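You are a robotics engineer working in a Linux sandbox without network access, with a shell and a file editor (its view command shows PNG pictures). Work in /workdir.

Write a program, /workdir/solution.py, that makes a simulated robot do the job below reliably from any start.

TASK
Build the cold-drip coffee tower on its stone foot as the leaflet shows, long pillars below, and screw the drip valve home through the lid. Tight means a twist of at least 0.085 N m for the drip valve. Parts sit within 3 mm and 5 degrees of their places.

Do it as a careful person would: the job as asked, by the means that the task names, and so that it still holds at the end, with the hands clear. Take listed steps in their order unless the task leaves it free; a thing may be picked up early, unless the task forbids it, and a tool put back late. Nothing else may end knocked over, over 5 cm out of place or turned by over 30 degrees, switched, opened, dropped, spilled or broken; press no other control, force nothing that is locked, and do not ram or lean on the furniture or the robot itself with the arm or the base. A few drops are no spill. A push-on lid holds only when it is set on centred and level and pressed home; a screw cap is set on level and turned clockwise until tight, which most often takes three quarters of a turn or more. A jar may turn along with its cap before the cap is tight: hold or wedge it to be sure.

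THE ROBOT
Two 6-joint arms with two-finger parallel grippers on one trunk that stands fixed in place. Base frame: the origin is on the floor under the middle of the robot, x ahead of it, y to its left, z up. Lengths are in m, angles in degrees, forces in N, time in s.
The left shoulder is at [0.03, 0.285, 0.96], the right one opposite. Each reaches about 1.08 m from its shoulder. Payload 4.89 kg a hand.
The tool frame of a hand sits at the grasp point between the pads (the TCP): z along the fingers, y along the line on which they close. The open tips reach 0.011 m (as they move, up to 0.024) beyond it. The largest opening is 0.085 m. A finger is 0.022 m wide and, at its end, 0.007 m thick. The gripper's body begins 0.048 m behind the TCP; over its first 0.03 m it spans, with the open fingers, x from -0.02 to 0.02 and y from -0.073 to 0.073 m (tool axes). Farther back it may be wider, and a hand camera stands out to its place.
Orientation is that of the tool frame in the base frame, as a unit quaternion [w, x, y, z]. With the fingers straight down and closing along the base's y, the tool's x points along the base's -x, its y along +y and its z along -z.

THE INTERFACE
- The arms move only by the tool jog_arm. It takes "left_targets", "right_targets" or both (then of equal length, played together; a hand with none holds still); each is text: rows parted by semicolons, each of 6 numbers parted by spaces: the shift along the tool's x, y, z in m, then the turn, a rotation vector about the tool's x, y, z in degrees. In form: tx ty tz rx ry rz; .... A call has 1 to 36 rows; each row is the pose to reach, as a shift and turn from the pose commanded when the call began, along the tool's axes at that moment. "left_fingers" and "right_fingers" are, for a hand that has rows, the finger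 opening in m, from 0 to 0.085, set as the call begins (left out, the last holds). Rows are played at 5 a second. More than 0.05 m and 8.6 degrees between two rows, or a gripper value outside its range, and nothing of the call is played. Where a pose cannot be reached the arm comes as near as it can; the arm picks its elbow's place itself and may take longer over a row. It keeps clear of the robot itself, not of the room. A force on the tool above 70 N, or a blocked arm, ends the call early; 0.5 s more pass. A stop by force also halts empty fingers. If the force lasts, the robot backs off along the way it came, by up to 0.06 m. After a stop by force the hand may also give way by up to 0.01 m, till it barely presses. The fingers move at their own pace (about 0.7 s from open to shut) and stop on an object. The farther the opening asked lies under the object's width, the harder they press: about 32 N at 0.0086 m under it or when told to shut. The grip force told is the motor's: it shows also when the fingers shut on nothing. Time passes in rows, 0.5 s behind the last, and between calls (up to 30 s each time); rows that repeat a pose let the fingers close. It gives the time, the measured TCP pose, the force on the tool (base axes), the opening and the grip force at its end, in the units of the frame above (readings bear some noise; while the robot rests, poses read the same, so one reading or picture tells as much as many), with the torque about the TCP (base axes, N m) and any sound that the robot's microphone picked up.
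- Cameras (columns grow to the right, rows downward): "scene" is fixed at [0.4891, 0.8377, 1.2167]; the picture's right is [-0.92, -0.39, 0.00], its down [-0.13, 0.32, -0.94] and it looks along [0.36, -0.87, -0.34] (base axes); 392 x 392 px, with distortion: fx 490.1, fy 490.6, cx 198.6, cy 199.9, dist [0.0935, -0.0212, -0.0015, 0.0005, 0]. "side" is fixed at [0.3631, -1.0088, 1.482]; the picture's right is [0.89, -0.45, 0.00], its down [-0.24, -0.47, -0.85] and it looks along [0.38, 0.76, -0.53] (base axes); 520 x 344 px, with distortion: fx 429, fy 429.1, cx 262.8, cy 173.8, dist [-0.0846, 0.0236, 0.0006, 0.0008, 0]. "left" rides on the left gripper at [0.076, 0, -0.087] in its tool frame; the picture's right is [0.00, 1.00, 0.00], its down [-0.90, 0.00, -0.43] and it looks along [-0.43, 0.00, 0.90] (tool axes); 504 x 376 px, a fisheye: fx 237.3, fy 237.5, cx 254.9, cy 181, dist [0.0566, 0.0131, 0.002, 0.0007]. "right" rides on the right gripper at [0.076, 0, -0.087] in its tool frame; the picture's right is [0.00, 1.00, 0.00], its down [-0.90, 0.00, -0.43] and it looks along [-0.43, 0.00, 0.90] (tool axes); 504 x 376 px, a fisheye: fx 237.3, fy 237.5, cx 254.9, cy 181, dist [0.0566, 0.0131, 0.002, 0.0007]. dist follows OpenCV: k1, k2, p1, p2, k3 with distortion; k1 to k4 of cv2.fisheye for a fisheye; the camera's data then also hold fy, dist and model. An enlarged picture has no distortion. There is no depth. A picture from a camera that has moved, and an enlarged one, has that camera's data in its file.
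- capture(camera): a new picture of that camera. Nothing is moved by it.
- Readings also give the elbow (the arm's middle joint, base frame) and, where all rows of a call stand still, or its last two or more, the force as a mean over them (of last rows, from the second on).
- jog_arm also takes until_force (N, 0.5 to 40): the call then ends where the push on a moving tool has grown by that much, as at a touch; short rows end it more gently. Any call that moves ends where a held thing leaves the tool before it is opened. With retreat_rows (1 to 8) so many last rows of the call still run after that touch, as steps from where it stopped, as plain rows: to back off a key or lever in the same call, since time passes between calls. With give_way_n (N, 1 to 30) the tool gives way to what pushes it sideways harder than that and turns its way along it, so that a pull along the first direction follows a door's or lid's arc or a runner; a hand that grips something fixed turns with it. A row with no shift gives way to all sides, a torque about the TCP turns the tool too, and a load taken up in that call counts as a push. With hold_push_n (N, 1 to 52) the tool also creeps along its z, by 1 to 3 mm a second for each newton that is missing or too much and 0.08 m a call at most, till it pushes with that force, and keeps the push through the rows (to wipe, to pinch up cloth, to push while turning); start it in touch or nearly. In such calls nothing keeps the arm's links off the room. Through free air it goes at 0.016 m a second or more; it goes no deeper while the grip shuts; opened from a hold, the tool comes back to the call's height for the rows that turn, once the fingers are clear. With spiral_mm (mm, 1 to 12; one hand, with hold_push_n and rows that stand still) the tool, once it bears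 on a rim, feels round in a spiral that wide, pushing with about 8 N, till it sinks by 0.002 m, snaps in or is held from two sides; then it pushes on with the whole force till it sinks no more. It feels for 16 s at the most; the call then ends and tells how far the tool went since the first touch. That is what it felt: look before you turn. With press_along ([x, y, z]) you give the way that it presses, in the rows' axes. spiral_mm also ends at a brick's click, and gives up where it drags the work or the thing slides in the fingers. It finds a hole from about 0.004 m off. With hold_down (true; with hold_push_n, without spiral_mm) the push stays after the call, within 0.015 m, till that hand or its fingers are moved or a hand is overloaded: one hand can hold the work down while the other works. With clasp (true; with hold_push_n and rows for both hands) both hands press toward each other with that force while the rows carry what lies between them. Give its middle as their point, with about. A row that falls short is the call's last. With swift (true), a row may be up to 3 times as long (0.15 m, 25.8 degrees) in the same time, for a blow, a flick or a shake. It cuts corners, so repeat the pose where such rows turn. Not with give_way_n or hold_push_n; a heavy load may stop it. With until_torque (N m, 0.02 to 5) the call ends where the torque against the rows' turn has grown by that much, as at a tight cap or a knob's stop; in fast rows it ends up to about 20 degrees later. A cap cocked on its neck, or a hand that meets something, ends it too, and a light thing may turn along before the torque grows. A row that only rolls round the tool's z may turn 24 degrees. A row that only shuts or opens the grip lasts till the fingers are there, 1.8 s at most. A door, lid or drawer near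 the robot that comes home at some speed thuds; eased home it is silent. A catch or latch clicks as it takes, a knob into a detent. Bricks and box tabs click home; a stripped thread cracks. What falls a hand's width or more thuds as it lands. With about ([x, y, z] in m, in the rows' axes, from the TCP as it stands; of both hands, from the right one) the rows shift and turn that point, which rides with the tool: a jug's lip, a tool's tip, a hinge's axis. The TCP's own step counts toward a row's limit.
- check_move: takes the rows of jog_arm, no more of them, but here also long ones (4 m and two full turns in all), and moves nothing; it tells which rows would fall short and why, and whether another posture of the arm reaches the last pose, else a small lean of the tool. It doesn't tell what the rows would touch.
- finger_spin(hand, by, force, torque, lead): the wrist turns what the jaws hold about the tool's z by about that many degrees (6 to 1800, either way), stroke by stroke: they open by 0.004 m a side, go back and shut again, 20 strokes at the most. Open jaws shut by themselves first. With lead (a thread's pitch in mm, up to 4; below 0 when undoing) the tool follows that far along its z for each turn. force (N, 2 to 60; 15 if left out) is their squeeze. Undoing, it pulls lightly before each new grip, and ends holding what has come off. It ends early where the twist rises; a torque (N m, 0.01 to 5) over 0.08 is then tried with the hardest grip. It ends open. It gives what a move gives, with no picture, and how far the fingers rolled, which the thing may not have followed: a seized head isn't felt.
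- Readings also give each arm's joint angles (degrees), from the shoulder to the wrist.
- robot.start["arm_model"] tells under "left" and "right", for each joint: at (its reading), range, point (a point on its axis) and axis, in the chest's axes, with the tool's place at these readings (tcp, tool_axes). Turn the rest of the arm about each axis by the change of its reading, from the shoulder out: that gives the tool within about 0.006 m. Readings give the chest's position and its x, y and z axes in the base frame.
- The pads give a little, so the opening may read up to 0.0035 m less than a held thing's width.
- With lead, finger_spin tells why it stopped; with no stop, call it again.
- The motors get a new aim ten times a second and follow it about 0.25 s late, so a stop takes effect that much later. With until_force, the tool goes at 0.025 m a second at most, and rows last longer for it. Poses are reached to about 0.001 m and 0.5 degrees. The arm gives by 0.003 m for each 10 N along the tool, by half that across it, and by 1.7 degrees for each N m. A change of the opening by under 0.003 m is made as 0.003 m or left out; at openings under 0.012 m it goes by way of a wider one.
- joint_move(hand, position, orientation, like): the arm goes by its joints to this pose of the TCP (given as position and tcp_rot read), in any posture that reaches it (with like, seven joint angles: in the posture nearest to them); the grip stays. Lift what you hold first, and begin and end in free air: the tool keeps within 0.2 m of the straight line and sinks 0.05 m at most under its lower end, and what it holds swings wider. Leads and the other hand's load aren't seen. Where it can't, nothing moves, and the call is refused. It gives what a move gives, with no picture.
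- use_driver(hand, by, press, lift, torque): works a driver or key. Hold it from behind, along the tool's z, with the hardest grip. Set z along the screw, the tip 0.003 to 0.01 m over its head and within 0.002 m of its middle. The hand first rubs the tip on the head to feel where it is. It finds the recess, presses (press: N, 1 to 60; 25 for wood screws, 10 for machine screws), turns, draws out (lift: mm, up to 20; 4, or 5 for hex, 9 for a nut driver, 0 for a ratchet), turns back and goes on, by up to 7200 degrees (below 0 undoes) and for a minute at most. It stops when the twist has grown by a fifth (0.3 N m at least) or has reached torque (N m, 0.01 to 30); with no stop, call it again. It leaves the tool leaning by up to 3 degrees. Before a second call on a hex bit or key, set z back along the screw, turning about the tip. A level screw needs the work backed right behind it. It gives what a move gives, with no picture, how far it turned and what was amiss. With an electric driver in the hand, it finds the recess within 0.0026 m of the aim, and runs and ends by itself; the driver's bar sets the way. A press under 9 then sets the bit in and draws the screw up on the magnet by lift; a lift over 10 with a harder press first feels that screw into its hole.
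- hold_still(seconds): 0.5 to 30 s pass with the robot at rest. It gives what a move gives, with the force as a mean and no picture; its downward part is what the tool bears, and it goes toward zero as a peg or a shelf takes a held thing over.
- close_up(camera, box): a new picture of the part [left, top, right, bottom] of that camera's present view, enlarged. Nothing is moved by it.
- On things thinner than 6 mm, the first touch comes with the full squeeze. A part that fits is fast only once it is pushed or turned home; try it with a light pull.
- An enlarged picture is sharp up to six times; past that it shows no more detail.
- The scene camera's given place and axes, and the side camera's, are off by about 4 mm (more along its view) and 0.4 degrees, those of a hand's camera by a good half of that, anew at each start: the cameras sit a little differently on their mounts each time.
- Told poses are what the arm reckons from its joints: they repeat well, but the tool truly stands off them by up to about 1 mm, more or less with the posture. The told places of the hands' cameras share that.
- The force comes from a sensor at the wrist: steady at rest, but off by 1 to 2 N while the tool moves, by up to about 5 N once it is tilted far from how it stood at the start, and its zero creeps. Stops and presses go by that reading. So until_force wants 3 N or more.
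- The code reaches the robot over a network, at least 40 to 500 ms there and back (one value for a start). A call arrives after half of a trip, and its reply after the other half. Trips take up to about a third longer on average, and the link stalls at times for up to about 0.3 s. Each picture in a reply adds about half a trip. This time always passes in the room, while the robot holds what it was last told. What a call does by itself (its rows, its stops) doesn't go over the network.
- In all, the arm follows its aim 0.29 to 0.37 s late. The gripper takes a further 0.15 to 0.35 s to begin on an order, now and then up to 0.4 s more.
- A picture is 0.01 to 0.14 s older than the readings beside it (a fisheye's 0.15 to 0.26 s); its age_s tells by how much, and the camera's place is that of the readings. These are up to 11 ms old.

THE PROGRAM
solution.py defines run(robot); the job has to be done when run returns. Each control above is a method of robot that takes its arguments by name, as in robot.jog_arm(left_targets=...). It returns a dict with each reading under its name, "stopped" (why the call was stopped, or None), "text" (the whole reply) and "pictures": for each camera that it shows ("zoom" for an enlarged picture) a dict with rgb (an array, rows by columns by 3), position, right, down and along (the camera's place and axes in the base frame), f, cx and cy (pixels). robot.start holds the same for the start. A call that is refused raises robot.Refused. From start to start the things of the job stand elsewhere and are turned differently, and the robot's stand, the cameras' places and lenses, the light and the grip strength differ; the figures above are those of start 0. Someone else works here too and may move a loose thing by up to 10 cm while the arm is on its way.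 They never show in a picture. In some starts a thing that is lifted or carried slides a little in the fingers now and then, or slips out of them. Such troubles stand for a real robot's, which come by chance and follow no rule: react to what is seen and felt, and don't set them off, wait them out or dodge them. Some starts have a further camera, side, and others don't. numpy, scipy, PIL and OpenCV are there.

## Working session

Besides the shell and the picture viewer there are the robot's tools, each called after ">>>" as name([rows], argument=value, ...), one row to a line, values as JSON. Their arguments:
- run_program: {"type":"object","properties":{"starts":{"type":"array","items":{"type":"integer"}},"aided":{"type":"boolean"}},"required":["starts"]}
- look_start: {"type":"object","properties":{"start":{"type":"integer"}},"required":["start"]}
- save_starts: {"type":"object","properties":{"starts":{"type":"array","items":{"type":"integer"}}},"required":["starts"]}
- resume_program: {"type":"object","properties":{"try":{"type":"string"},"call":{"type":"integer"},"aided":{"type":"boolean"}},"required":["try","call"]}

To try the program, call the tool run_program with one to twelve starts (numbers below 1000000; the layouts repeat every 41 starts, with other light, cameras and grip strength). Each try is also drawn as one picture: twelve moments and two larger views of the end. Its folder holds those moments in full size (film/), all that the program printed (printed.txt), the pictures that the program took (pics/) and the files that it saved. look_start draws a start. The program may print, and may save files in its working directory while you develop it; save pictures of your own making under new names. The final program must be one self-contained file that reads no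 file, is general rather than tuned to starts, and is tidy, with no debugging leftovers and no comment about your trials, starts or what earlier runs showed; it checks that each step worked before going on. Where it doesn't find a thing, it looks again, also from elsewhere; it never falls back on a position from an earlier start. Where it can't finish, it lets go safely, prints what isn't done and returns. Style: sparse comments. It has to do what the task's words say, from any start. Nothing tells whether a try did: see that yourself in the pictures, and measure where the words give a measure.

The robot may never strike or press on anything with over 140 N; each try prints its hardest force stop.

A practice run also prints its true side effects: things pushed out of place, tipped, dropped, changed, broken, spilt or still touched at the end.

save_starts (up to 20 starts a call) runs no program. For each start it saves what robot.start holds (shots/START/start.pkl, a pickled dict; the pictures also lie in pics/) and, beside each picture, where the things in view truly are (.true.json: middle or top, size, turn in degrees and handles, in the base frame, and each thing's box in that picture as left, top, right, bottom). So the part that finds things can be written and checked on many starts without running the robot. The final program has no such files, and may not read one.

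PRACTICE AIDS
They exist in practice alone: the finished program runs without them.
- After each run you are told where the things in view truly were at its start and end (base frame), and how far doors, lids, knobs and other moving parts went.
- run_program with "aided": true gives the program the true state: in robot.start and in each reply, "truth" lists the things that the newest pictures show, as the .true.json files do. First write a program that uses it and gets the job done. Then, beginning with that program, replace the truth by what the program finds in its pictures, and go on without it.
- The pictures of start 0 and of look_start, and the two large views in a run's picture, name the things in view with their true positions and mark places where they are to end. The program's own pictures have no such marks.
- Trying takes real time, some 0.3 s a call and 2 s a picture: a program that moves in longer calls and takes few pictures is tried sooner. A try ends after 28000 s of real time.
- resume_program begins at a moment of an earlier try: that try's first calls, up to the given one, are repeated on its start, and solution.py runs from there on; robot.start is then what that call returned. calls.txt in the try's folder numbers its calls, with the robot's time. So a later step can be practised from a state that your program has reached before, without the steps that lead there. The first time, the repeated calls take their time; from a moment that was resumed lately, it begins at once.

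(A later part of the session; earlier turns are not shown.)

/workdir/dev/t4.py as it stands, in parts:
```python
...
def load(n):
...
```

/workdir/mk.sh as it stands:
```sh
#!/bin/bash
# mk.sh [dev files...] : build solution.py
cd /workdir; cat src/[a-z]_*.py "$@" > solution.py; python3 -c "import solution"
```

>>> run_program(starts=[29,1,7], aided=true)

```text
start 29: the program ran to its end; ended at 763 s after 370 calls; force stops 0; side effects: tower valve is still touched; picture: runs/019_start29/film.png
truly, at the start (base frame, m): tower foot middle [0.785, -0.03, 0.752], turned -90.0 degrees; long pillar middle [0.895, -0.195, 0.812], turned -90.0 degrees; long pillar middle [0.895, -0.265, 0.812], turned -90.0 degrees; long pillar middle [0.895, -0.335, 0.812], turned -90.0 degrees; ring shelf middle [0.782, 0.179, 0.757], turned -90.0 degrees; short pillar middle [0.83, -0.195, 0.795], turned -90.0 degrees; short pillar middle [0.83, -0.265, 0.795], turned -90.0 degrees; short pillar middle [0.83, -0.335, 0.795], turned -90.0 degrees; ring shelf middle [0.918, 0.311, 0.757], turned -90.0 degrees; coffee carafe middle [0.724, 0.377, 0.791], turned -159.0 degrees; grounds beaker middle [0.744, -0.205, 0.786], turned -90.0 degrees; stemmed filter middle [0.742, -0.305, 0.793], turned -90.0 degrees; water globe middle [0.949, 0.004, 0.781], turned 129.0 degrees; globe lid middle [0.885, -0.409, 0.761], turned 109.0 degrees; drip valve middle [0.742, -0.4, 0.803], turned 90.0 degrees; wide glassware board middle [0.85, 0.245, 0.744], turned -90.0 degrees
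truly, at the end (base frame, m): tower foot middle [0.785, -0.03, 0.752], turned -90.0 degrees; long pillar middle [0.847, -0.03, 0.819], turned -66.0 degrees; long pillar middle [0.754, 0.024, 0.819], turned -6.0 degrees; long pillar middle [0.754, -0.084, 0.819], turned -54.0 degrees; ring shelf middle [0.785, -0.03, 0.883], turned -90.0 degrees; short pillar middle [0.847, -0.03, 0.93], turned -67.0 degrees; short pillar middle [0.754, 0.023, 0.93], turned -91.0 degrees; short pillar middle [0.754, -0.084, 0.93], turned -79.0 degrees; ring shelf middle [0.785, -0.03, 0.976], turned -90.0 degrees; coffee carafe middle [0.784, -0.029, 0.803], turned 165.0 degrees; grounds beaker middle [0.785, -0.031, 0.894], turned -77.0 degrees; stemmed filter middle [0.785, -0.031, 0.905], turned -79.0 degrees; water globe middle [0.785, -0.029, 1.01], turned 165.0 degrees; globe lid middle [0.784, -0.029, 1.057], turned 114.0 degrees; drip valve middle [0.785, -0.029, 1.032], turned 113.0 degrees; coffee tower leaflet middle [1.125, -0.03, 0.873], turned -90.0 degrees
4
   #340 measure globe q=0.58 at(785.3 -30.3 967.4) moved(-0.4 -0.0 0.0) err(0.3 -0.2 -1.5) tilt 0.1/0 0.66
   #340 measure lid q=0.64 at(786.6 -30.7 1073.4) moved(-1.0 -0.9 -1.4) err(0.4 -0.8 -1.6) tilt 1.0/1 0.58 0.66
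     seat error (-1.4 0.4 -31.4) turn(-0.4 1.0 0.0)
   #343 measure globe q=0.57 at(785.3 -30.2 967.4) moved(0.1 0.1 0.0) err(0.3 -0.2 -1.5) tilt 0.0/0 0.68
   #343 measure lid q=0.64 at(785.4 -30.2 1058.6) moved(-0.5 -0.3 -1.3) err(0.4 -0.1 -1.4) tilt 0.1/0 0.56 0.68
     seat error (0.0 -0.1 -16.6) turn(0.0 0.1 0.0)
     seat error (0.1 -0.1 -10.7) turn(0.0 0.1 0.0)
   #345 stop: stopped in row 11 (right hand): the force on the tool changed by as much as was asked; the commanded pose now  | F(-0.7 1.4 1.0)
   #347 measure globe q=0.56 at(785.1 -30.3 967.4) moved(-0.3 -0.1 0.0) err(0.1 -0.3 -1.5) tilt 0.0/0 0.70
   #347 measure lid q=0.68 at(785.1 -30.2 1042.0) moved(-0.6 -0.3 -1.3) err(0.1 -0.2 -2.0) tilt 0.1/0 0.55 0.70
     seat error (0.1 -0.1 -0.1) turn(-0.0 -0.0 0.0)
   #351 confirm globe q=0.55 at(785.2 -30.5 967.4) moved(0.1 -0.2 -0.0) err(0.2 -1.5 -1.5) tilt 0.0/0 0.69
   #351 confirm lid q=0.68 at(785.3 -30.2 1043.2) moved(0.2 0.2 1.2) err(0.3 -0.2 -0.8) tilt 0.1/0 
     seat error (-0.1 -0.3 -1.2) turn(0.1 0.1 0.0)
#351 t=714 cpu=64 add valve
#352 t=717 cpu=65 pick right valve yaw -0 lean 19 room 60
   #354 pick valve q=0.57 at(743.8 -401.0 747.3) moved(0.5 0.0 0.1) err(1.5 -1.0 -0.7) tilt 0.4/0 
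#360 t=741 cpu=65 insert yaw 23 w 24.8 F 27
   #362 measure lid q=0.68 at(785.2 -30.2 1042.0) moved(-0.1 -0.0 0.1) err(0.2 -0.2 -2.0) tilt 0.0/0 0.51
   #362 measure valve q=0.73 at(785.5 -30.7 1093.8) moved(-0.8 0.5 -0.1) err(0.3 -0.1 -0.2) tilt 0.9/1 0.69 0.51
     seat error (-0.4 0.6 -118.5) turn(-0.4 -0.7 0.0)
   #365 measure lid q=0.67 at(785.3 -30.4 1042.0) moved(0.1 -0.2 0.1) err(0.3 -0.3 -2.0) tilt 0.0/0 0.54
   #365 measure valve q=0.68 at(785.5 -29.6 1076.4) moved(0.2 -0.3 -1.8) err(0.3 -0.7 -0.6) tilt 0.3/1 0.67 0.53
     seat error (-0.2 -0.9 -101.1) turn(-0.2 0.2 0.0)
     seat error (-0.2 1.0 -95.5) turn(0.4 -0.1 0.0)
   #368 stop: stopped in row 32 (right hand): the force on the tool changed by as much as was asked; the commanded pose now  | F(0.5 0.9 0.0)
   #370 measure lid q=0.68 at(784.9 -29.7 1042.1) moved(-0.4 0.7 0.1) err(0.9 -0.7 -1.9) tilt 0.0/0 0.46
   #370 measure valve q=0.63 at(785.2 -29.9 976.3) moved(0.6 -0.3 -1.5) err(0.2 -0.9 -0.7) tilt 0.1/0 0.68 0.46
     seat error (-0.4 0.3 -1.0) turn(0.0 -0.0 0.0)

start 1: the program ran to its end; ended at 861 s after 371 calls; force stops 0; side effects: tower valve is still touched; picture: runs/019_start1/film.png
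truly, at the start (base frame, m): tower foot middle [0.785, 0.02, 0.752], turned -90.0 degrees; long pillar middle [0.895, -0.145, 0.812], turned -90.0 degrees; long pillar middle [0.895, -0.215, 0.812], turned -90.0 degrees; long pillar middle [0.895, -0.285, 0.812], turned -90.0 degrees; ring shelf middle [0.773, 0.246, 0.757], turned -92.0 degrees; short pillar middle [0.83, -0.145, 0.795], turned -90.0 degrees; short pillar middle [0.83, -0.215, 0.795], turned -90.0 degrees; short pillar middle [0.83, -0.285, 0.795], turned -90.0 degrees; ring shelf middle [0.941, 0.414, 0.757], turned 2.0 degrees; coffee carafe middle [0.794, 0.407, 0.791], turned -84.0 degrees; grounds beaker middle [0.744, -0.155, 0.786], turned -90.0 degrees; stemmed filter middle [0.94, -0.349, 0.789], turned 100.0 degrees; water globe middle [0.938, 0.208, 0.789], turned -92.0 degrees; globe lid middle [0.81, -0.378, 0.761], turned 162.0 degrees; drip valve middle [0.742, -0.35, 0.803], turned 90.0 degrees; wide glassware board middle [0.843, 0.31, 0.744], turned -92.0 degrees
truly, at the end (base frame, m): tower foot middle [0.785, 0.02, 0.752], turned -90.0 degrees; long pillar middle [0.847, 0.02, 0.819], turned -79.0 degrees; long pillar middle [0.754, 0.073, 0.819], turned 6.0 degrees; long pillar middle [0.754, -0.034, 0.819], turned -66.0 degrees; ring shelf middle [0.785, 0.02, 0.883], turned -90.0 degrees; short pillar middle [0.847, 0.02, 0.929], turned -115.0 degrees; short pillar middle [0.754, 0.074, 0.929], turned -7.0 degrees; short pillar middle [0.753, -0.034, 0.929], turned -79.0 degrees; ring shelf middle [0.785, 0.02, 0.976], turned 29.0 degrees; coffee carafe middle [0.785, 0.02, 0.803], turned -108.0 degrees; grounds beaker middle [0.785, 0.021, 0.894], turned -82.0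 degrees; stemmed filter middle [0.785, 0.021, 0.905], turned 137.0 degrees; water globe middle [0.785, 0.02, 1.01], turned -105.0 degrees; globe lid middle [0.785, 0.019, 1.057], turned 98.0 degrees; drip valve middle [0.785, 0.02, 1.032], turned 117.0 degrees; coffee tower leaflet middle [1.118, 0.039, 0.873], turned -90.0 degrees
38
   #341 measure globe q=0.56 at(784.5 20.5 967.4) moved(-0.5 -0.2 0.0) err(-0.5 -0.4 -1.5) tilt 0.0/0 0.61
   #341 measure lid q=0.61 at(785.0 20.5 1074.1) moved(-0.3 0.3 -1.6) err(-0.2 0.4 -1.9) tilt 1.1/1 0.56 0.61
     seat error (-0.6 -0.1 -32.1) turn(-0.6 0.9 0.0)
   #344 measure globe q=0.57 at(784.5 20.3 967.3) moved(0.1 -0.1 -0.0) err(-0.5 -0.7 -1.6) tilt 0.0/0 0.65
   #344 measure lid q=0.61 at(783.8 20.3 1058.0) moved(0.3 0.1 -1.0) err(-0.1 0.3 -2.0) tilt 0.1/0 0.57 0.65
     seat error (0.8 -0.0 -16.0) turn(-0.0 -0.1 0.0)
     seat error (-0.8 -0.3 -10.8) turn(-0.0 -0.1 0.0)
   #346 stop: stopped in row 12 (right hand): the force on the tool changed by as much as was asked; the commanded pose now  | F(0.9 -0.3 0.8)
   #348 measure globe q=0.52 at(784.5 20.2 967.4) moved(-0.1 -0.1 -0.0) err(-0.5 0.2 -1.5) tilt 0.0/0 0.67
   #348 measure lid q=0.64 at(784.5 19.9 1042.1) moved(-0.6 -0.6 -1.4) err(-0.4 -0.0 -1.9) tilt 0.1/0 0.52 0.67
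     seat error (0.1 0.3 -0.1) turn(0.1 -0.1 0.0)
   #352 confirm globe q=0.54 at(784.1 20.0 967.4) moved(-0.5 -0.2 -0.0) err(-0.9 0.0 -1.5) tilt 0.0/0 0.66
   #352 confirm lid q=0.68 at(784.9 20.1 1042.7) moved(0.2 -0.1 0.7) err(-0.2 0.1 -1.3) tilt 0.1/0 
     seat error (-0.7 -0.1 -0.7) turn(-0.0 0.1 0.0)
#352 t=806 cpu=63 add valve
#353 t=810 cpu=63 pick right valve yaw 0 lean 25 room 56
   #355 pick valve q=0.57 at(742.0 -349.9 747.2) moved(0.3 1.1 -0.0) err(0.2 -0.0 -0.8) tilt 0.2/0 
#361 t=836 cpu=64 insert yaw 35 w 24.8 F 38
   #363 measure lid q=0.63 at(784.8 19.8 1042.0) moved(-0.1 -0.3 0.0) err(-0.2 -0.2 -2.0) tilt 0.0/0 0.50
   #363 measure valve q=0.60 at(783.0 19.9 1093.1) moved(-1.0 1.2 -0.9) err(-0.6 0.2 -0.9) tilt 0.8/1 0.63 0.50
     seat error (1.9 -0.2 -117.8) turn(-0.7 -0.4 0.0)
   #366 measure lid q=0.64 at(784.7 19.7 1042.0) moved(-0.1 0.0 0.0) err(-0.3 -0.3 -2.0) tilt 0.0/0 0.49
   #366 measure valve q=0.63 at(785.3 20.1 1077.1) moved(-0.8 -0.7 -0.4) err(-0.9 -0.0 -0.9) tilt 0.3/1 0.64 0.49
     seat error (-0.6 -0.3 -101.8) turn(-0.1 0.2 0.0)
     seat error (0.4 0.6 -96.0) turn(0.2 -0.3 0.0)
   #369 stop: stopped in row 33 (right hand): the force on the tool changed by as much as was asked; the commanded pose now  | F(1.9 -0.3 1.5)
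   #371 measure lid q=0.63 at(785.1 19.3 1042.0) moved(0.3 -0.5 0.1) err(0.0 0.3 -2.0) tilt 0.0/0 0.44
   #371 measure valve q=0.60 at(785.3 19.6 976.4) moved(0.1 -0.5 -0.4) err(0.3 -0.3 -0.6) tilt 0.2/0 0.64 0.44
     seat error (-0.1 -0.4 -1.0) turn(0.2 0.1 0.0)

start 7: the program crashed; ended at 604 s after 310 calls; force stops 0; side effects: tower globe is still touched; picture: runs/019_start7/film.png
truly, at the start (base frame, m): tower foot middle [0.835, -0.08, 0.752], turned -90.0 degrees; long pillar middle [0.945, -0.245, 0.812], turned -90.0 degrees; long pillar middle [0.945, -0.315, 0.812], turned -90.0 degrees; long pillar middle [0.945, -0.385, 0.812], turned -90.0 degrees; ring shelf middle [0.822, 0.138, 0.757], turned -94.0 degrees; short pillar middle [0.88, -0.245, 0.795], turned -90.0 degrees; short pillar middle [0.88, -0.315, 0.795], turned -90.0 degrees; short pillar middle [0.88, -0.385, 0.795], turned -90.0 degrees; ring shelf middle [0.966, 0.261, 0.757], turned -94.0 degrees; coffee carafe middle [0.819, 0.326, 0.791], turned -26.0 degrees; grounds beaker middle [0.794, -0.255, 0.786], turned -90.0 degrees; stemmed filter middle [1.018, -0.335, 0.785], turned -72.0 degrees; water globe middle [0.99, 0.021, 0.786], turned 179.0 degrees; globe lid middle [0.969, -0.448, 0.761], turned -36.0 degrees; drip valve middle [0.792, -0.45, 0.803], turned 90.0 degrees; wide glassware board middle [0.894, 0.199, 0.744], turned -94.0 degrees
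truly, at the end (base frame, m): tower foot middle [0.835, -0.08, 0.752], turned -90.0 degrees; long pillar middle [0.897, -0.08, 0.819], turned -53.0 degrees; long pillar middle [0.804, -0.026, 0.819], turned -6.0 degrees; long pillar middle [0.804, -0.134, 0.819], turned -54.0 degrees; ring shelf middle [0.835, -0.08, 0.883], turned -90.0 degrees; short pillar middle [0.897, -0.08, 0.929], turned -66.0 degrees; short pillar middle [0.803, -0.027, 0.929], turned -90.0 degrees; short pillar middle [0.804, -0.134, 0.93], turned -65.0 degrees; ring shelf middle [0.835, -0.08, 0.976], turned -90.0 degrees; coffee carafe middle [0.835, -0.079, 0.803], turned -50.0 degrees; grounds beaker middle [0.834, -0.08, 0.894], turned -78.0 degrees; stemmed filter middle [0.834, -0.08, 0.905], turned -48.0 degrees; water globe middle [0.99, 0.021, 0.811], turned 179.0 degrees; globe lid middle [0.969, -0.448, 0.761], turned -36.0 degrees; drip valve middle [0.792, -0.45, 0.803], turned 90.0 degrees; coffee tower leaflet middle [1.175, -0.08, 0.873], turned -90.0 degrees
80.4 873.3) moved(-0.3 -0.4 -0.0) err(-0.3 -0.4 -0.7) tilt 0.1/0 0.56 0.62 0.68
   #287 measure shelf q=0.75 at(836.1 -79.0 999.6) moved(0.3 1.5 -1.2) err(0.1 0.0 -0.4) tilt 0.1/0 0.70 0.56 0.62 0.67
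     seat error (-1.0 -0.5 -34.3) turn(-0.1 0.1 -1.5)
   #290 measure shelf q=0.68 at(835.0 -80.5 873.3) moved(0.1 -0.1 0.0) err(0.0 -0.5 -0.7) tilt 0.0/0 0.44 0.58 0.65
   #290 measure shelf q=0.74 at(835.8 -79.1 981.9) moved(0.4 -0.3 -0.9) err(0.8 -0.1 -0.1) tilt 0.1/0 0.68 0.43 0.58 0.65
     seat error (-0.5 -0.3 -16.6) turn(-0.1 0.1 -0.1)
     seat error (0.4 0.6 -13.1) turn(-0.1 0.1 -0.1)
   #292 stop: stopped in row 14 (left hand): the force on the tool changed by as much as was asked; the commanded pose now l | F(0.4 -0.8 1.8)
   #294 measure shelf q=0.67 at(835.4 -80.3 873.3) moved(0.3 0.2 0.0) err(0.4 -0.3 -0.7) tilt 0.0/0 0.36 0.51 0.65
   #294 measure shelf q=0.75 at(835.6 -79.6 966.8) moved(0.4 0.3 -0.5) err(0.6 0.4 -0.2) tilt 0.2/0 0.66 0.35 0.49 0.66
     seat error (-0.6 0.4 -1.4) turn(0.2 -0.0 0.0)
   #298 confirm shelf q=0.66 at(835.3 -80.0 873.3) moved(-0.2 0.3 0.0) err(0.3 0.0 -0.7) tilt 0.0/0 0.48 0.52 0.65
   #298 confirm shelf q=0.73 at(834.9 -80.0 967.3) moved(-0.1 -0.7 2.0) err(-0.1 0.0 0.3) tilt 0.1/0 
     seat error (0.3 0.7 -2.0) turn(0.1 -0.0 -0.1)
#298 t=580 cpu=52 add globe
   #303 refine globe q=0.53 at(989.9 33.0 747.5) moved(-0.5 3.3 1.8) err(-0.8 1.8 1.4) tilt 14.4/15 
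#303 t=589 cpu=54 pick left globe yaw -55 lean 33 room 33
   #306 pick globe q=0.57 at(989.5 32.6 747.6) moved(-0.4 0.6 0.1) err(-1.3 1.4 1.4) tilt 14.4/15 
Traceback (most recent call last):
  File "solution.py", line 1242, in run
    Builder(robot).build()
    ~~~~~~~~~~~~~~~~~~~~^^
  File "solution.py", line 1236, in build
    globe = self.add(Seat('globe', [upper], UP * 2 * MM))
  File "solution.py", line 1288, in g
    return f(self,*a,**k)
  File "solution.py", line 1175, in add
    part = self.fetch(loose, seat.T, seat.bearers, seat.entry)
  File "solution.py", line 1166, in fetch
    self.travel(hand, shifted(put, UP * (entry + 0.025)))
    ~~~~~~~~~~~^^^^^^^^^^^^^^^^^^^^^^^^^^^^^^^^^^^^^^^^^^
  File "solution.py", line 754, in travel
    raise Trouble(f'the {hand} arm finds no free way')
<run_path>.Trouble: the left arm finds no free way
```

```bash
cd /workdir
cut -c1-170 runs/019_start29/printed.txt | head -150
```

```text
   #27 calibrate foot q=0.79 at(785.4 -30.7 740.0) moved(3.4 3.3 0.0) err(0.4 -0.7 0.0) tilt 0.0/0 
   #27 calibrate foot q=0.79 at(785.4 -30.7 740.0) moved(-0.0 0.0 0.0) err(0.4 -0.7 0.0) tilt 0.0/0 
   #27 calibrate foot q=0.79 at(785.4 -30.7 740.0) moved(-0.0 0.0 0.0) err(0.4 -0.7 0.0) tilt 0.0/0 
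   #27 calibrate foot q=0.79 at(785.4 -30.7 740.0) moved(0.0 0.0 0.0) err(0.4 -0.7 0.0) tilt 0.0/0 
   #36 calibrate foot q=0.80 at(785.6 -30.5 740.1) moved(0.2 0.1 0.0) err(0.6 -0.6 0.1) tilt 0.0/0 
   #36 calibrate foot q=0.80 at(785.6 -30.6 740.1) moved(0.0 -0.0 0.0) err(0.6 -0.6 0.1) tilt 0.0/0 
   #36 calibrate foot q=0.80 at(785.7 -30.6 740.1) moved(0.0 0.0 0.0) err(0.7 -0.6 0.1) tilt 0.0/0 
   #36 calibrate foot q=0.80 at(785.7 -30.6 740.1) moved(-0.0 -0.0 0.0) err(0.7 -0.6 0.1) tilt 0.0/0 
   #36 refine shelf q=0.80 at(782.0 177.7 747.4) moved(0.0 -0.3 -0.6) err(0.1 -1.3 -0.6) tilt 0.3/0 
   #36 refine shelf q=0.81 at(918.6 310.0 746.5) moved(0.6 -0.0 -1.5) err(0.6 -1.0 -1.5) tilt 0.2/0 
   #36 refine long pillar q=0.66 at(895.5 -337.0 747.3) moved(0.5 0.0 -0.7) err(0.7 -1.8 -1.2) tilt 0.3/0 
   #36 refine long pillar q=0.69 at(895.9 -266.7 747.6) moved(0.9 0.3 -0.4) err(0.7 -1.6 -0.9) tilt 0.2/0 
   #36 refine long pillar q=0.64 at(895.7 -196.9 747.6) moved(0.7 0.1 -0.4) err(0.7 -1.5 -0.9) tilt 0.4/0 
   #36 refine short pillar q=0.60 at(830.2 -196.4 748.0) moved(0.2 -0.4 0.0) err(0.1 -1.3 -1.0) tilt 0.1/0 
   #36 refine short pillar q=0.61 at(830.2 -337.1 747.4) moved(0.2 -0.1 -0.6) err(0.3 -1.7 -1.6) tilt 0.5/0 
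   #36 refine short pillar q=0.60 at(830.5 -266.6 747.9) moved(0.5 0.4 -0.1) err(0.2 -1.5 -1.1) tilt 0.4/0 
   #36 refine valve q=0.69 at(742.3 -402.0 747.2) moved(0.3 -0.0 -0.8) err(0.6 -2.1 -0.8) tilt 0.3/0 
   #36 refine beaker q=0.58 at(744.0 -206.6 747.2) moved(0.0 0.4 -0.8) err(-0.0 -1.7 -0.7) tilt 0.1/0 
   #36 refine carafe q=0.57 at(724.0 375.7 747.7) moved(1.0 -0.3 -0.3) err(-0.2 -0.9 -0.1) tilt 0.6/0 
   #36 refine globe q=0.49 at(949.7 2.7 738.7) moved(1.7 -1.3 -1.3) err(0.7 -0.8 -1.2) tilt 0.7/0 
   #36 refine filter q=0.69 at(742.1 -307.4 747.4) moved(0.1 -1.4 -0.6) err(0.4 -2.1 -0.6) tilt 0.5/0 
   #36 refine lid q=0.75 at(884.2 -410.5 747.6) moved(0.2 -0.5 -0.4) err(-0.4 -1.7 -0.4) tilt 2.3/0 
#36 t=82 cpu=29 add carafe
#37 t=114 cpu=30 pick left carafe yaw 0 lean 19 room 56
   #39 pick carafe q=0.67 at(724.2 376.4 748.2) moved(-0.8 0.6 0.5) err(-0.1 -0.6 0.4) tilt 0.4/0 
#46 t=138 cpu=30 insert yaw -36 w 49.6 F 26
   #48 measure foot q=0.70 at(785.4 -30.5 740.1) moved(-0.3 0.1 -0.0) err(0.3 -0.5 0.1) tilt 0.0/0 
   #48 measure carafe q=0.61 at(784.9 -32.6 789.0) moved(-0.9 -0.5 -0.5) err(0.4 -0.5 0.1) tilt 0.7/1 0.70
     seat error (0.3 2.0 -28.9) turn(0.2 -0.7 0.0)
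   #51 measure foot q=0.68 at(785.2 -30.4 740.1) moved(0.0 0.2 -0.0) err(0.2 -0.4 0.1) tilt 0.0/0 
   #51 measure carafe q=0.62 at(785.3 -30.6 772.1) moved(-0.2 0.1 0.0) err(0.3 -0.4 0.2) tilt 0.3/0 0.68
     seat error (-0.1 0.2 -12.0) turn(0.3 -0.0 0.0)
     seat error (-0.8 -0.3 -7.5) turn(-0.1 0.3 0.0)
   #53 stop: stopped in row 9 (left hand): the force on the tool changed by as much as was asked; the commanded pose now li | F(0.3 0.1 0.7)
   #55 measure foot q=0.69 at(785.1 -30.5 740.1) moved(-0.1 -0.1 -0.0) err(0.1 -0.5 0.1) tilt 0.0/0 
   #55 measure carafe q=0.59 at(785.1 -29.8 760.0) moved(0.4 -0.5 -0.2) err(0.0 -0.8 0.1) tilt 0.1/0 0.69
     seat error (-0.0 -0.7 0.1) turn(0.1 0.1 0.0)
   #59 confirm foot q=0.70 at(785.3 -30.6 740.1) moved(0.3 0.0 -0.0) err(0.3 -0.6 0.1) tilt 0.0/0 
   #59 confirm carafe q=0.62 at(785.0 -30.4 760.0) moved(-0.1 0.2 -0.1) err(0.7 -1.3 0.2) tilt 0.3/0 
     seat error (0.4 -0.2 0.1) turn(0.1 0.3 0.0)
#59 t=153 cpu=31 add long pillar
#60 t=158 cpu=31 pick right long pillar yaw 0 lean 19 room 62
   #62 pick long pillar q=0.74 at(895.6 -195.6 747.6) moved(-1.1 0.3 -0.0) err(1.2 -0.6 -1.0) tilt 0.6/0 
#69 t=180 cpu=32 insert yaw 24 w 18.0 F 27
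   #71 measure foot q=0.64 at(785.3 -31.0 740.1) moved(-0.0 -0.4 -0.0) err(0.3 -1.0 0.1) tilt 0.0/0 
   #71 measure long pillar q=0.64 at(848.3 -31.6 790.2) moved(0.6 -0.8 -0.1) err(0.9 -1.2 0.7) tilt 0.7/1 0.64
     seat error (-1.0 0.3 -35.1) turn(-0.6 0.3 0.0)
   #74 measure foot q=0.63 at(785.2 -31.1 740.1) moved(-0.1 0.1 -0.0) err(0.2 -1.1 0.1) tilt 0.1/0 
   #74 measure long pillar q=0.63 at(847.3 -30.9 772.5) moved(-1.0 0.2 0.9) err(0.3 -1.2 -0.0) tilt 0.3/0 0.63
     seat error (-0.0 -0.3 -17.4) turn(-0.3 0.0 0.0)
     seat error (1.5 -0.4 -11.5) turn(0.1 -0.4 0.0)
   #78 measure foot q=0.62 at(785.2 -31.0 740.1) moved(-0.1 0.2 -0.0) err(0.2 -1.0 0.1) tilt 0.1/0 
   #78 measure long pillar q=0.63 at(847.0 -31.0 755.7) moved(-0.7 -0.2 0.2) err(0.4 -1.0 0.2) tilt 0.4/0 0.63
     seat error (0.2 -0.2 -0.6) turn(-0.1 -0.4 0.0)
   #82 confirm foot q=0.65 at(785.3 -31.1 740.1) moved(0.0 0.0 -0.0) err(0.3 -1.1 0.1) tilt 0.1/0 
   #82 confirm long pillar q=0.64 at(847.3 -30.8 755.6) moved(0.1 0.3 0.5) err(0.4 -1.0 0.1) tilt 0.2/0 
     seat error (-0.1 -0.2 -0.5) turn(-0.1 -0.1 0.0)
#82 t=196 cpu=33 add long pillar
#83 t=199 cpu=33 pick right long pillar yaw 0 lean 19 room 64
   #86 pick long pillar q=0.75 at(895.5 -265.6 747.6) moved(-1.4 0.1 0.0) err(1.1 -0.6 -0.9) tilt 0.6/0 
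#93 t=225 cpu=34 insert yaw 84 w 18.0 F 27
   #95 measure foot q=0.65 at(785.8 -31.2 740.1) moved(0.5 -0.1 -0.0) err(0.8 -1.2 0.1) tilt 0.1/0 
   #95 measure long pillar q=0.59 at(754.8 22.4 790.8) moved(0.4 -1.6 -0.2) err(0.8 -0.4 0.3) tilt 0.8/1 0.65
     seat error (0.1 0.0 -35.7) turn(-0.8 -0.0 0.0)
   #98 measure foot q=0.65 at(785.8 -31.0 740.1) moved(-0.1 0.2 -0.0) err(0.8 -1.0 0.1) tilt 0.0/0 
   #98 measure long pillar q=0.55 at(754.3 23.2 772.0) moved(-0.4 0.0 0.0) err(0.4 -0.0 0.5) tilt 0.2/0 0.65
     seat error (0.5 -0.4 -16.9) turn(-0.2 -0.0 0.0)
     seat error (0.1 0.4 -11.6) turn(-0.1 -0.1 0.0)
   #100 stop: stopped in row 13 (right hand): the force on the tool changed by as much as was asked; the commanded pose now  | F(-0.6 1.1 0.6)
   #102 measure foot q=0.64 at(785.8 -31.0 740.1) moved(0.0 -0.1 -0.0) err(0.8 -1.0 0.1) tilt 0.0/0 
   #102 measure long pillar q=0.55 at(755.0 22.8 756.1) moved(-0.0 0.4 0.4) err(0.8 -1.0 0.6) tilt 0.3/0 0.63
     seat error (-0.1 -0.2 -1.0) turn(0.2 0.2 0.0)
   #106 confirm foot q=0.61 at(785.9 -30.9 740.1) moved(0.1 0.2 -0.0) err(0.9 -0.9 0.1) tilt 0.0/0 
   #106 confirm long pillar q=0.57 at(755.0 23.1 756.0) moved(0.1 0.5 0.9) err(1.1 -1.0 0.5) tilt 0.2/0 
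     seat error (-0.1 -0.4 -0.9) turn(-0.1 -0.2 0.0)
#106 t=240 cpu=35 add long pillar
#107 t=244 cpu=35 pick right long pillar yaw 0 lean 19 room 65
   #110 pick long pillar q=0.76 at(895.6 -336.1 747.4) moved(-0.9 -0.1 0.1) err(1.3 -1.0 -1.1) tilt 0.6/0 
#117 t=270 cpu=36 insert yaw 36 w 18.0 F 26
   #119 measure foot q=0.67 at(785.8 -30.9 740.1) moved(-0.1 -0.0 -0.0) err(0.8 -0.9 0.1) tilt 0.0/0 
   #119 measure long pillar q=0.64 at(755.6 -85.3 790.3) moved(0.8 -0.1 -1.0) err(1.6 -0.7 -0.2) tilt 0.4/1 0.67
     seat error (-1.0 0.8 -35.2) turn(-0.4 -0.0 0.0)
   #122 measure foot q=0.67 at(785.8 -30.7 740.1) moved(0.0 0.2 -0.0) err(0.8 -0.7 0.1) tilt 0.0/0 
   #122 measure long pillar q=0.63 at(754.4 -83.9 772.1) moved(-0.5 -0.4 0.7) err(1.4 -0.3 -0.4) tilt 0.3/1 0.67
     seat error (0.4 -0.4 -17.0) turn(-0.3 -0.1 0.0)
     seat error (-0.6 0.5 -11.7) turn(0.4 0.0 0.0)
   #126 measure foot q=0.64 at(785.6 -30.6 740.1) moved(-0.2 0.1 -0.0) err(0.6 -0.6 0.1) tilt 0.0/0 
   #126 measure long pillar q=0.64 at(754.5 -84.8 755.5) moved(-0.1 0.2 -0.1) err(0.5 -0.5 -0.0) tilt 0.2/0 0.64
     seat error (-0.1 0.6 -0.4) turn(0.2 -0.0 0.0)
   #130 confirm foot q=0.65 at(785.5 -30.6 740.1) moved(-0.1 0.0 -0.0) err(0.5 -0.6 0.1) tilt 0.0/0 
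   #130 confirm long pillar q=0.64 at(754.7 -84.3 755.5) moved(0.2 -0.1 0.5) err(0.6 -0.4 0.0) tilt 0.2/0 
     seat error (-0.4 0.1 -0.5) turn(-0.1 0.1 0.0)
#130 t=285 cpu=37 add shelf
#131 t=292 cpu=39 pick left shelf yaw -24 lean 19 room 66
   #134 pick shelf q=0.79 at(782.2 178.6 747.9) moved(-0.8 -0.1 0.5) err(0.2 -0.4 -0.1) tilt 0.1/0 
#140 t=312 cpu=39 insert yaw -24 w 51.7 F 27
   #142 measure foot q=0.67 at(785.4 -30.6 740.1) moved(-0.2 0.0 -0.0) err(0.4 -0.6 0.1) tilt 0.0/0 0.60 0.59 0.70
   #142 measure shelf q=0.77 at(787.6 -33.3 906.7) moved(-0.6 -1.3 0.7) err(0.6 -0.3 -0.3) tilt 0.3/0 0.67 0.61 0.59 0.71
     seat error (-2.0 3.0 -33.6) turn(-0.1 0.3 1.4)
   #145 measure foot q=0.67 at(785.2 -30.5 740.1) moved(-0.1 0.0 -0.0) err(0.2 -0.5 0.1) tilt 0.0/0 0.64 0.60 0.71
   #145 measure shelf q=0.77 at(785.1 -29.5 889.4) moved(-0.5 0.2 0.5) err(0.1 -0.5 -0.6) tilt 0.2/0 0.67 0.63 0.59 0.71
     seat error (0.5 -0.9 -16.3) turn(-0.1 -0.2 0.1)
     seat error (-0.5 -0.1 -11.9) turn(-0.1 -0.2 0.1)
   #149 measure foot q=0.68 at(785.2 -30.4 740.1) moved(-0.0 0.1 0.0) err(0.2 -0.4 0.1) tilt 0.0/0 0.56 0.49 0.70
   #149 measure shelf q=0.78 at(785.8 -30.6 874.2) moved(0.0 -0.1 0.3) err(0.7 -0.6 0.2) tilt 0.1/0 0.68 0.56 0.48 0.70
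     seat error (-0.1 0.1 -1.1) turn(-0.0 0.1 -0.0)
   #153 confirm foot q=0.65 at(785.2 -30.5 740.1) moved(0.0 -0.1 0.0) err(0.2 -0.5 0.1) tilt 0.0/0 0.64 0.47 0.67
   #153 confirm shelf q=0.78 at(785.7 -30.8 874.1) moved(0.0 -0.3 1.0) err(0.6 -0.8 0.1) tilt 0.1/0 
     seat error (0.1 0.4 -1.0) turn(0.0 0.1 0.3)
#153 t=328 cpu=41 add beaker
#154 t=334 cpu=42 pick right beaker yaw 12 lean 19 room 65
   #156 pick beaker q=0.69 at(743.6 -205.7 747.8) moved(-0.5 -0.1 0.5) err(-0.5 -0.7 -0.1) tilt 0.1/0 
#162 t=353 cpu=42 insert yaw 23 w 55.6 F 26
   #164 measure shelf q=0.70 at(785.4 -31.2 873.1) moved(-0.3 -0.3 0.0) err(0.4 -1.2 -0.9) tilt 0.1/0 
   #164 measure beaker q=0.57 at(786.3 -31.4 914.6) moved(0.7 -0.5 0.2) err(-0.3 -0.3 -1.3) tilt 0.5/1 0.70
     seat error (-0.9 0.1 -60.1) turn(0.0 -0.5 0.0)
   #167 measure shelf q=0.71 at(785.4 -31.3 873.1) moved(-0.0 0.0 0.0) err(0.4 -1.3 -0.9) tilt 0.1/0 
   #167 measure beaker q=0.61 at(785.8 -31.5 899.6) moved(-0.2 0.1 -0.1) err(-0.3 -0.5 -1.3) tilt 0.2/0 0.71
     seat error (-0.3 0.1 -45.1) turn(0.0 0.2 0.0)
     seat error (-0.4 -0.1 -39.4) turn(0.0 0.2 0.0)
   #169 stop: stopped in row 31 (right hand): the force on the tool changed by as much as was asked; the commanded pose now  | F(0.3 1.1 0.3)
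   #171 measure shelf q=0.76 at(785.3 -31.6 873.2) moved(-0.2 -0.2 0.1) err(0.2 -0.5 -0.8) tilt 0.1/0 
   #171 measure beaker q=0.66 at(785.2 -31.6 854.9) moved(-0.0 -0.5 -0.1) err(0.3 -1.5 -1.0) tilt 0.2/0 0.76
     seat error (-0.0 -0.0 -0.4) turn(0.2 -0.1 0.0)
   #175 confirm shelf q=0.78 at(785.3 -31.4 873.2) moved(0.1 0.2 0.1) err(0.3 -0.4 -0.8) tilt 0.1/0 
   #175 confirm beaker q=0.71 at(785.1 -31.6 856.0) moved(-0.1 -0.0 1.5) err(0.1 -0.6 0.1) tilt 0.1/0 
     seat error (0.2 0.2 -1.5) turn(0.1 0.0 0.0)
#175 t=372 cpu=43 add filter
   #180 refine filter q=0.74 at(742.9 -306.4 747.5) moved(0.5 -1.2 -0.5) err(0.8 -1.3 -0.5) tilt 0.1/0 
#180 t=384 cpu=45 pick right filter yaw 12 lean 19 room 61
   #182 pick filter q=0.73 at(743.3 -305.5 747.4) moved(-0.6 -0.1 -0.2) err(1.4 -0.5 -0.6) tilt 0.1/0 
#188 t=408 cpu=45 insert yaw 23 w 14.8 F 27
   #190 measure beaker q=0.66 at(785.0 -31.6 854.7) moved(-0.1 -0.0 0.1) err(0.0 -0.6 -1.2) tilt 0.0/0 0.69
   #190 measure filter q=0.65 at(784.6 -31.8 957.8) moved(0.4 0.1 -1.0) err(0.8 -0.5 -0.2) tilt 1.0/1 0.67 0.69
     seat error (0.4 0.1 -99.7) turn(-0.9 -0.3 0.0)
   #193 measure beaker q=0.69 at(785.0 -31.6 854.6) moved(0.0 0.1 0.1) err(0.0 -0.6 -1.3) tilt 0.0/0 0.73
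   #193 measure filter q=0.69 at(784.2 -32.2 940.1) moved(0.3 0.5 -0.9) err(0.5 -1.1 0.1) tilt 0.5/1 0.69 0.72
     seat error (0.9 0.7 -82.1) turn(0.1 -0.5 0.0)
     seat error (-0.8 -0.1 -77.2) turn(0.0 0.1 0.0)
   #196 stop: stopped in row 18 (right hand): the force on the tool changed by as much as was asked; the commanded pose now  | F(-0.5 1.8 0.3)
   #198 measure beaker q=0.71 at(784.9 -31.5 854.7) moved(-0.1 0.1 0.1) err(-0.1 -0.4 -1.2) tilt 0.0/0 0.77
   #198 measure filter q=0.53 at(785.2 -32.4 859.3) moved(-0.2 -0.4 -0.8) err(0.0 -1.1 -0.7) tilt 0.5/0 0.71 0.77
     seat error (-0.3 0.9 -1.3) turn(0.4 0.2 0.0)
   #202 confirm beaker q=0.72 at(784.9 -31.4 854.7) moved(0.1 0.1 0.1) err(-0.1 -0.4 -1.2) tilt 0.0/0 0.77
   #202 confirm filter q=0.56 at(785.6 -31.8 860.3) moved(0.7 -0.4 2.2) err(0.4 -0.9 0.3) tilt 0.3/0 
     seat error (-0.7 0.5 -2.1) turn(-0.0 0.3 0.0)
#202 t=433 cpu=46 add short pillar
#203 t=437 cpu=47 pick right short pillar yaw 0 lean 19 room 67
   #206 pick short pillar q=0.76 at(830.5 -195.9 748.0) moved(-0.7 0.5 -0.0) err(1.0 -0.9 -1.0) tilt 0.7/0 
#212 t=457 cpu=48 insert yaw 24 w 18.0 F 26
```

View /workdir/runs/019_start29/film.png

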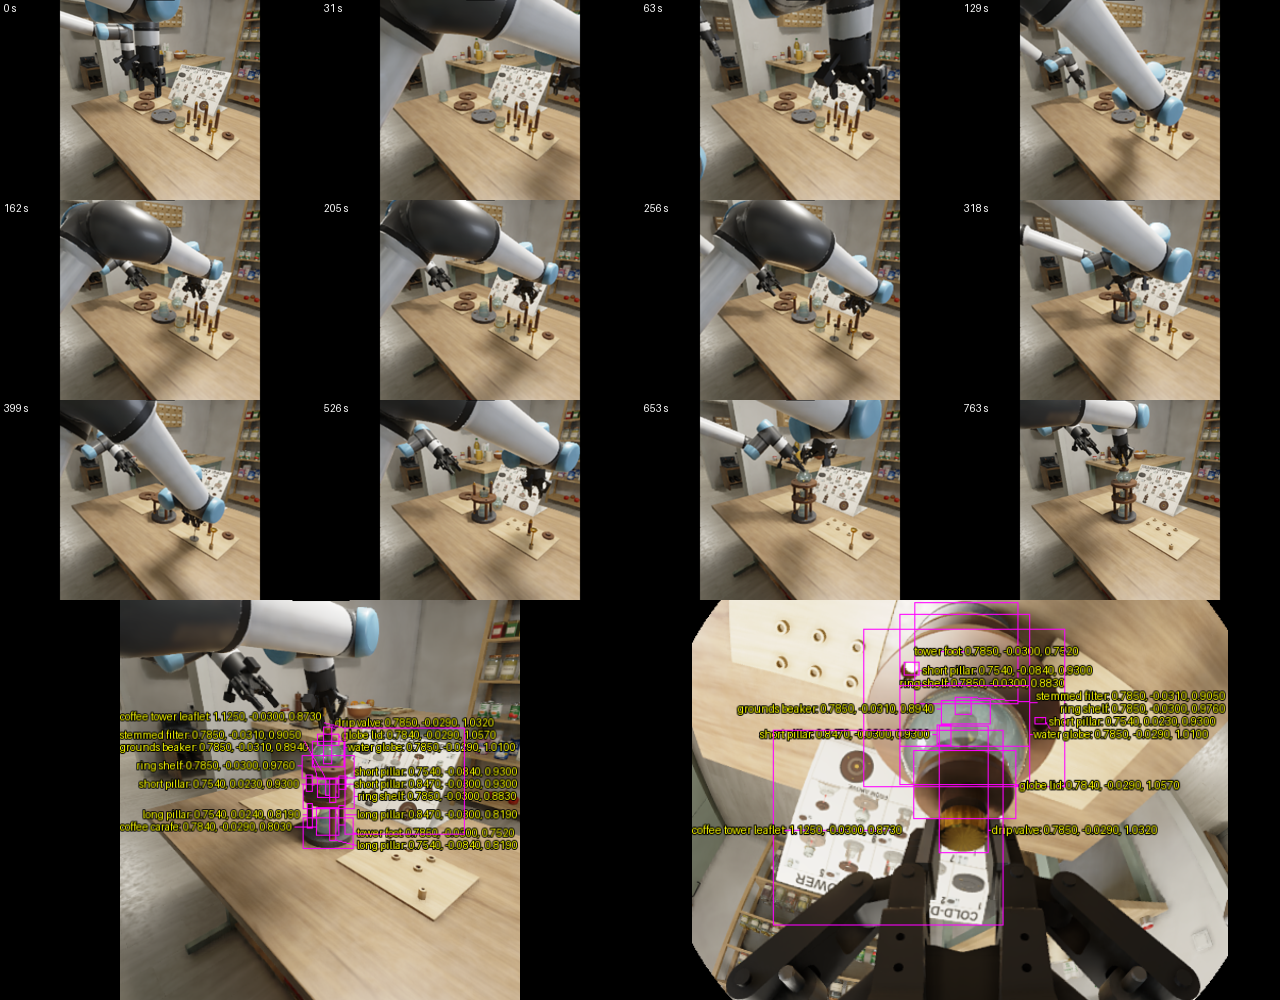

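```bash
cd /workdir; python3 - <<'E'
import pickle,cv2,numpy as np
L=pickle.load(open('/workdir/runs/006_start29/log.pkl','rb'))
a=L[15][2]['rgb'][::-1,::-1]; b=cv2.imread('runs/019_start29/ov_298.jpg') if False else None
cv2.imwrite('/tmp/a.png',cv2.resize(a,None,fx=2.4,fy=2.4,interpolation=cv2.INTER_CUBIC)[...,::-1])
E
for r in 008 009 010; do echo $r; head -c 1500 runs/${r}_start29/printed.txt; done; ls runs/019_start29 | head -80 | tr '\n' ' '; cat start0/pics/000_side.json | head -40
```

```text
008
long pillar 0.0177 26.7
(0, 0) [ 0.   0.3 12.5] [0.  0.2 0.9] [0.  0.9 0.1] 30.4
(1, 0) [-0.8 -0.2 12.5] [ 0.4 -0.4  8.1] [-0.9  0.5 -1.1] 40.0
(-1, 0) [ 0.3  0.2 12.2] [-0.6 -0.2  1.2] [-0.1  0.6  0.3] 50.8
(0, 1) [-0.3  0.1 12. ] [-0.3  0.3  1.2] [-0.4  0.6  0.3] 61.8
(0, -1) [-0.4 -0.1 12.3] [-0.3 -1.2  9.6] [-0.4  0.9  0.8] 71.1
(2, 0) [ 0.  -0.2 11.7] [1.8 0.6 1.3] [-0.1  0.5  0.6] 82.0
(-2, 0) [ 0.1 -0.2 12.5] [-1.6 -0.5  9.5] [-0.6  0.9  0.8] 91.6
(0, 2) [ 0.8  0.  12.3] [1.2 1.8 8.3] [ 0.6 -0.1  0.1] 101.0
(0, -2) [ 0.2  0.7 11.7] [ 0.4 -1.3  9.5] [-0.1  0.5  0.2] 110.3
(3, 0) [-0.7 -0.4 12.5] [ 2.8 -0.4  9.5] [-0.1  1.1 -0.1] 119.7
(-3, 0) [ 0.3 -0.1 11.8] [-2.6 -0.3  9.3] [-0.1  0.3  0.3] 128.9
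(0, 3) [-1.3  0.1 11.7] [-1.   3.   9.4] [-0.9  0.9  0. ] 138.2
(0, -3) [-0.1  0.2 11.7] [ 0.1 -2.9  9.6] [-0.1  0.6 -0.1] 147.5
(3, 0) [ 5.3  5.5 -1.2] [-0.9 -2.6  7. ] 172.9 None ['stopped', 'text', 'time_s', 'the right tool went since the first touch', 'truth', 'pictures']
(0, -3) [-4.9 -1.4  4.2] [ 0.7 -3.6  6. ] 197.5 None ['stopped', 'text', 'time_s', 'the right tool went since the first touch', 'truth', 'pictures']
(-3, 2) [-8.3  1.   1.8] [ 2.6 -3.3  7.6] 222.3 None ['stopped', 'text', 'time_s', 'the right tool went since the first touch', 'truth', 'pictures']
009
[[-0.5 -0.5  0.5  0.9  0.9  0.9  0.9  0.9  0.9  0.9  0.9  0.3 -0.4 -0.4
  -0.4 -0.4]
 [-0.3 -0.3  0.4 -0.2 -0.2 -0.2 -0.2 -0.2 -0.2 -0.2 -0.2  0.3 -0.3 -0.2
  -0.2 -0.2]
 [ 0.3  0.3  0.5  0.6  0.5  0.5  0.5  0.5  0.5  0.5  0.5  0.1  0.1  0.1
   0.1  0.1]]
[[-0.4 -0.4  0.5  0.5 -0.4 -0.4 -0.4 -0.4 -0.4 -0.4  0.4  0.3 -0.6 -0.6
  -0.5 -0.5]
 [-0.2 -0.2  0.4  0.4  1.2  1.2  1.2  1.2  1.2  1.2  0.5  0.5 -0.3 -0.2
  -0.2 -0.2]
 [ 0.1  0.1  0.3  0.2  0.3  0.3  0.3  0.3  0.3  0.3  0.3  0.3  0.1  0.2
   0.2  0.2]]
water globe 0.0559 27.0
   (0, 0) [-0.6 -0.5  8.1] [0.6 0.1 0.6] [-1.3  0.4  5.6] 66.9
coffee carafe 0.0496 26.1
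   (0, 0) [-1.5 -0.9  7. ] [ 0.8  0.4 -2. ] [-0.6  1.8  7.6] 96.0
long pillar 0.0177 27.1
   (0, 0) [-0.5  0.1 13.7] [ 0.5 -0.4  1.1] [-0.9 -0.1  3.7] 130.7
long pillar 0.0177 27.0
   (0, 0) [-0.5  0.6 10.5] [-0.  -0.  -1.8] [-1.1  0.4  6.4] 159.1
long pillar 0.0177 26.5
   (0, 0) [ 0.8  0.1 10.5] [ 0.4 -0.1 -1.7] [0.1 0.  6.7] 190.8
ring shelf 0.0517 26.8
   (0, 0) [ 0.7 -1.   9.2] [ 0.1  0.3 -0. ] [ 1.  -0.9  9.5] 225.7
grounds beaker 0.0553 26.5
   (0, 0) [-0.3 -0.2 36.9] [ 0.4  0.  19.8] [ 0.4  0.  -0.4] 260.1
   (0, 1.5) [-0.5  1.1 40.4] [ 0.7  1.7 24.4] [-0.9  0.1  2.1] 267.0
   (1.5, 0) [ 0.6 -0.5 39.6] [ 1.9  0.9 33.9] [-0.8 -0.6  2. ] 272.5
   (0, -1.5) [-0.1 -1.1 39.7] [ 0.8 -1.7 33.6] [-1.4  0.2  2.1] 278.1
   (-1.5, 0) [-2.7 -0.9 39.6] [-0.5  1.2 32.9] [-0.4 -0.5  1.6] 283.7
   (2, 2) [ 1.1  1.3 39.6] [ 2.2  2.9 33.7] [ 0.  -0.3  2.2] 289.2
   (-2, 2)010
[('tower foot', [0.785, -0.03, 0.752], 0), ('long pillar', [0.849, -0.029, 0.819], 2), ('long pillar', [0.756, 0.024, 0.819], 2), ('long pillar', [0.756, -0.083, 0.819], 2), ('ring shelf', [0.789, -0.028, 0.883], 0), ('short pillar', [0.83, -0.195, 0.795], 0), ('short pillar', [0.83, -0.265, 0.795], 0), ('short pillar', [0.83, -0.335, 0.795], 0), ('ring shelf', [0.918, 0.311, 0.757], 0), ('coffee carafe', [0.785, -0.029, 0.803], 0), ('grounds beaker', [0.787, -0.029, 0.915], 4), ('stemmed filter', [0.742, -0.305, 0.793], 0), ('water globe', [0.601, 0.15, 0.781], 0), ('globe lid', [0.885, -0.409, 0.761], 0), ('drip valve', [0.742, -0.4, 0.803], 0), ('wide glassware board', [0.85, 0.245, 0.744], 0)]
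[-0.6  0.1 -1.5] [-0.08  0.   -0.01] 0.0553
[ 0.7829 -0.0309  0.9492] [-0.5  0.3 -0.9] [-0.1   0.01 -0.01]
[ 0.7828 -0.031   0.9489] [-0.2  0.5 -1.1] [-0.14  0.05 -0.02]
[ 0.7828 -0.0311  0.9478] [-0.5  0.7 -0.9] [-0.16  0.02 -0.02]
[ 0.7828 -0.0311  0.9463] [-0.5  0.4 -1.1] [-0.1   0.01 -0.01]
[ 0.7828 -0.0311  0.9459] [-0.5  0.4 -0.9] [-0.1   0.02 -0.01]
calls.txt film film.png ov_027.jpg ov_036.jpg ov_039.jpg ov_048.jpg ov_051.jpg ov_055.jpg ov_059.jpg ov_062.jpg ov_071.jpg ov_074.jpg ov_078.jpg ov_082.jpg ov_086.jpg ov_095.jpg ov_098.jpg ov_102.jpg ov_106.jpg ov_110.jpg ov_119.jpg ov_122.jpg ov_126.jpg ov_130.jpg ov_134.jpg ov_142.jpg ov_145.jpg ov_149.jpg ov_153.jpg ov_156.jpg ov_164.jpg ov_167.jpg ov_171.jpg ov_175.jpg ov_180.jpg ov_182.jpg ov_190.jpg ov_193.jpg ov_198.jpg ov_202.jpg ov_206.jpg ov_214.jpg ov_217.jpg ov_221.jpg ov_225.jpg ov_230.jpg ov_239.jpg ov_242.jpg ov_246.jpg ov_250.jpg ov_254.jpg ov_262.jpg ov_265.jpg ov_269.jpg ov_273.jpg ov_277.jpg ov_285.jpg ov_288.jpg ov_292.jpg ov_296.jpg ov_301.jpg ov_303.jpg ov_312.jpg ov_315.jpg ov_319.jpg ov_323.jpg ov_328.jpg ov_331.jpg ov_340.jpg ov_343.jpg ov_347.jpg ov_351.jpg ov_354.jpg ov_362.jpg ov_365.jpg ov_370.jpg pics printed.txt solution.py {"position": [0.3631, -1.0088, 1.482], "right": [0.8912, -0.4535, 0.0], "down": [-0.2407, -0.4729, -0.8476], "along": [0.3844, 0.7554, -0.5306], "f": 429.0, "cx": 262.8, "cy": 173.8, "fy": 429.1, "dist": [-0.0846, 0.0236, 0.0006, 0.0008, 0], "model": "radial", "age_s": 0.033}
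```

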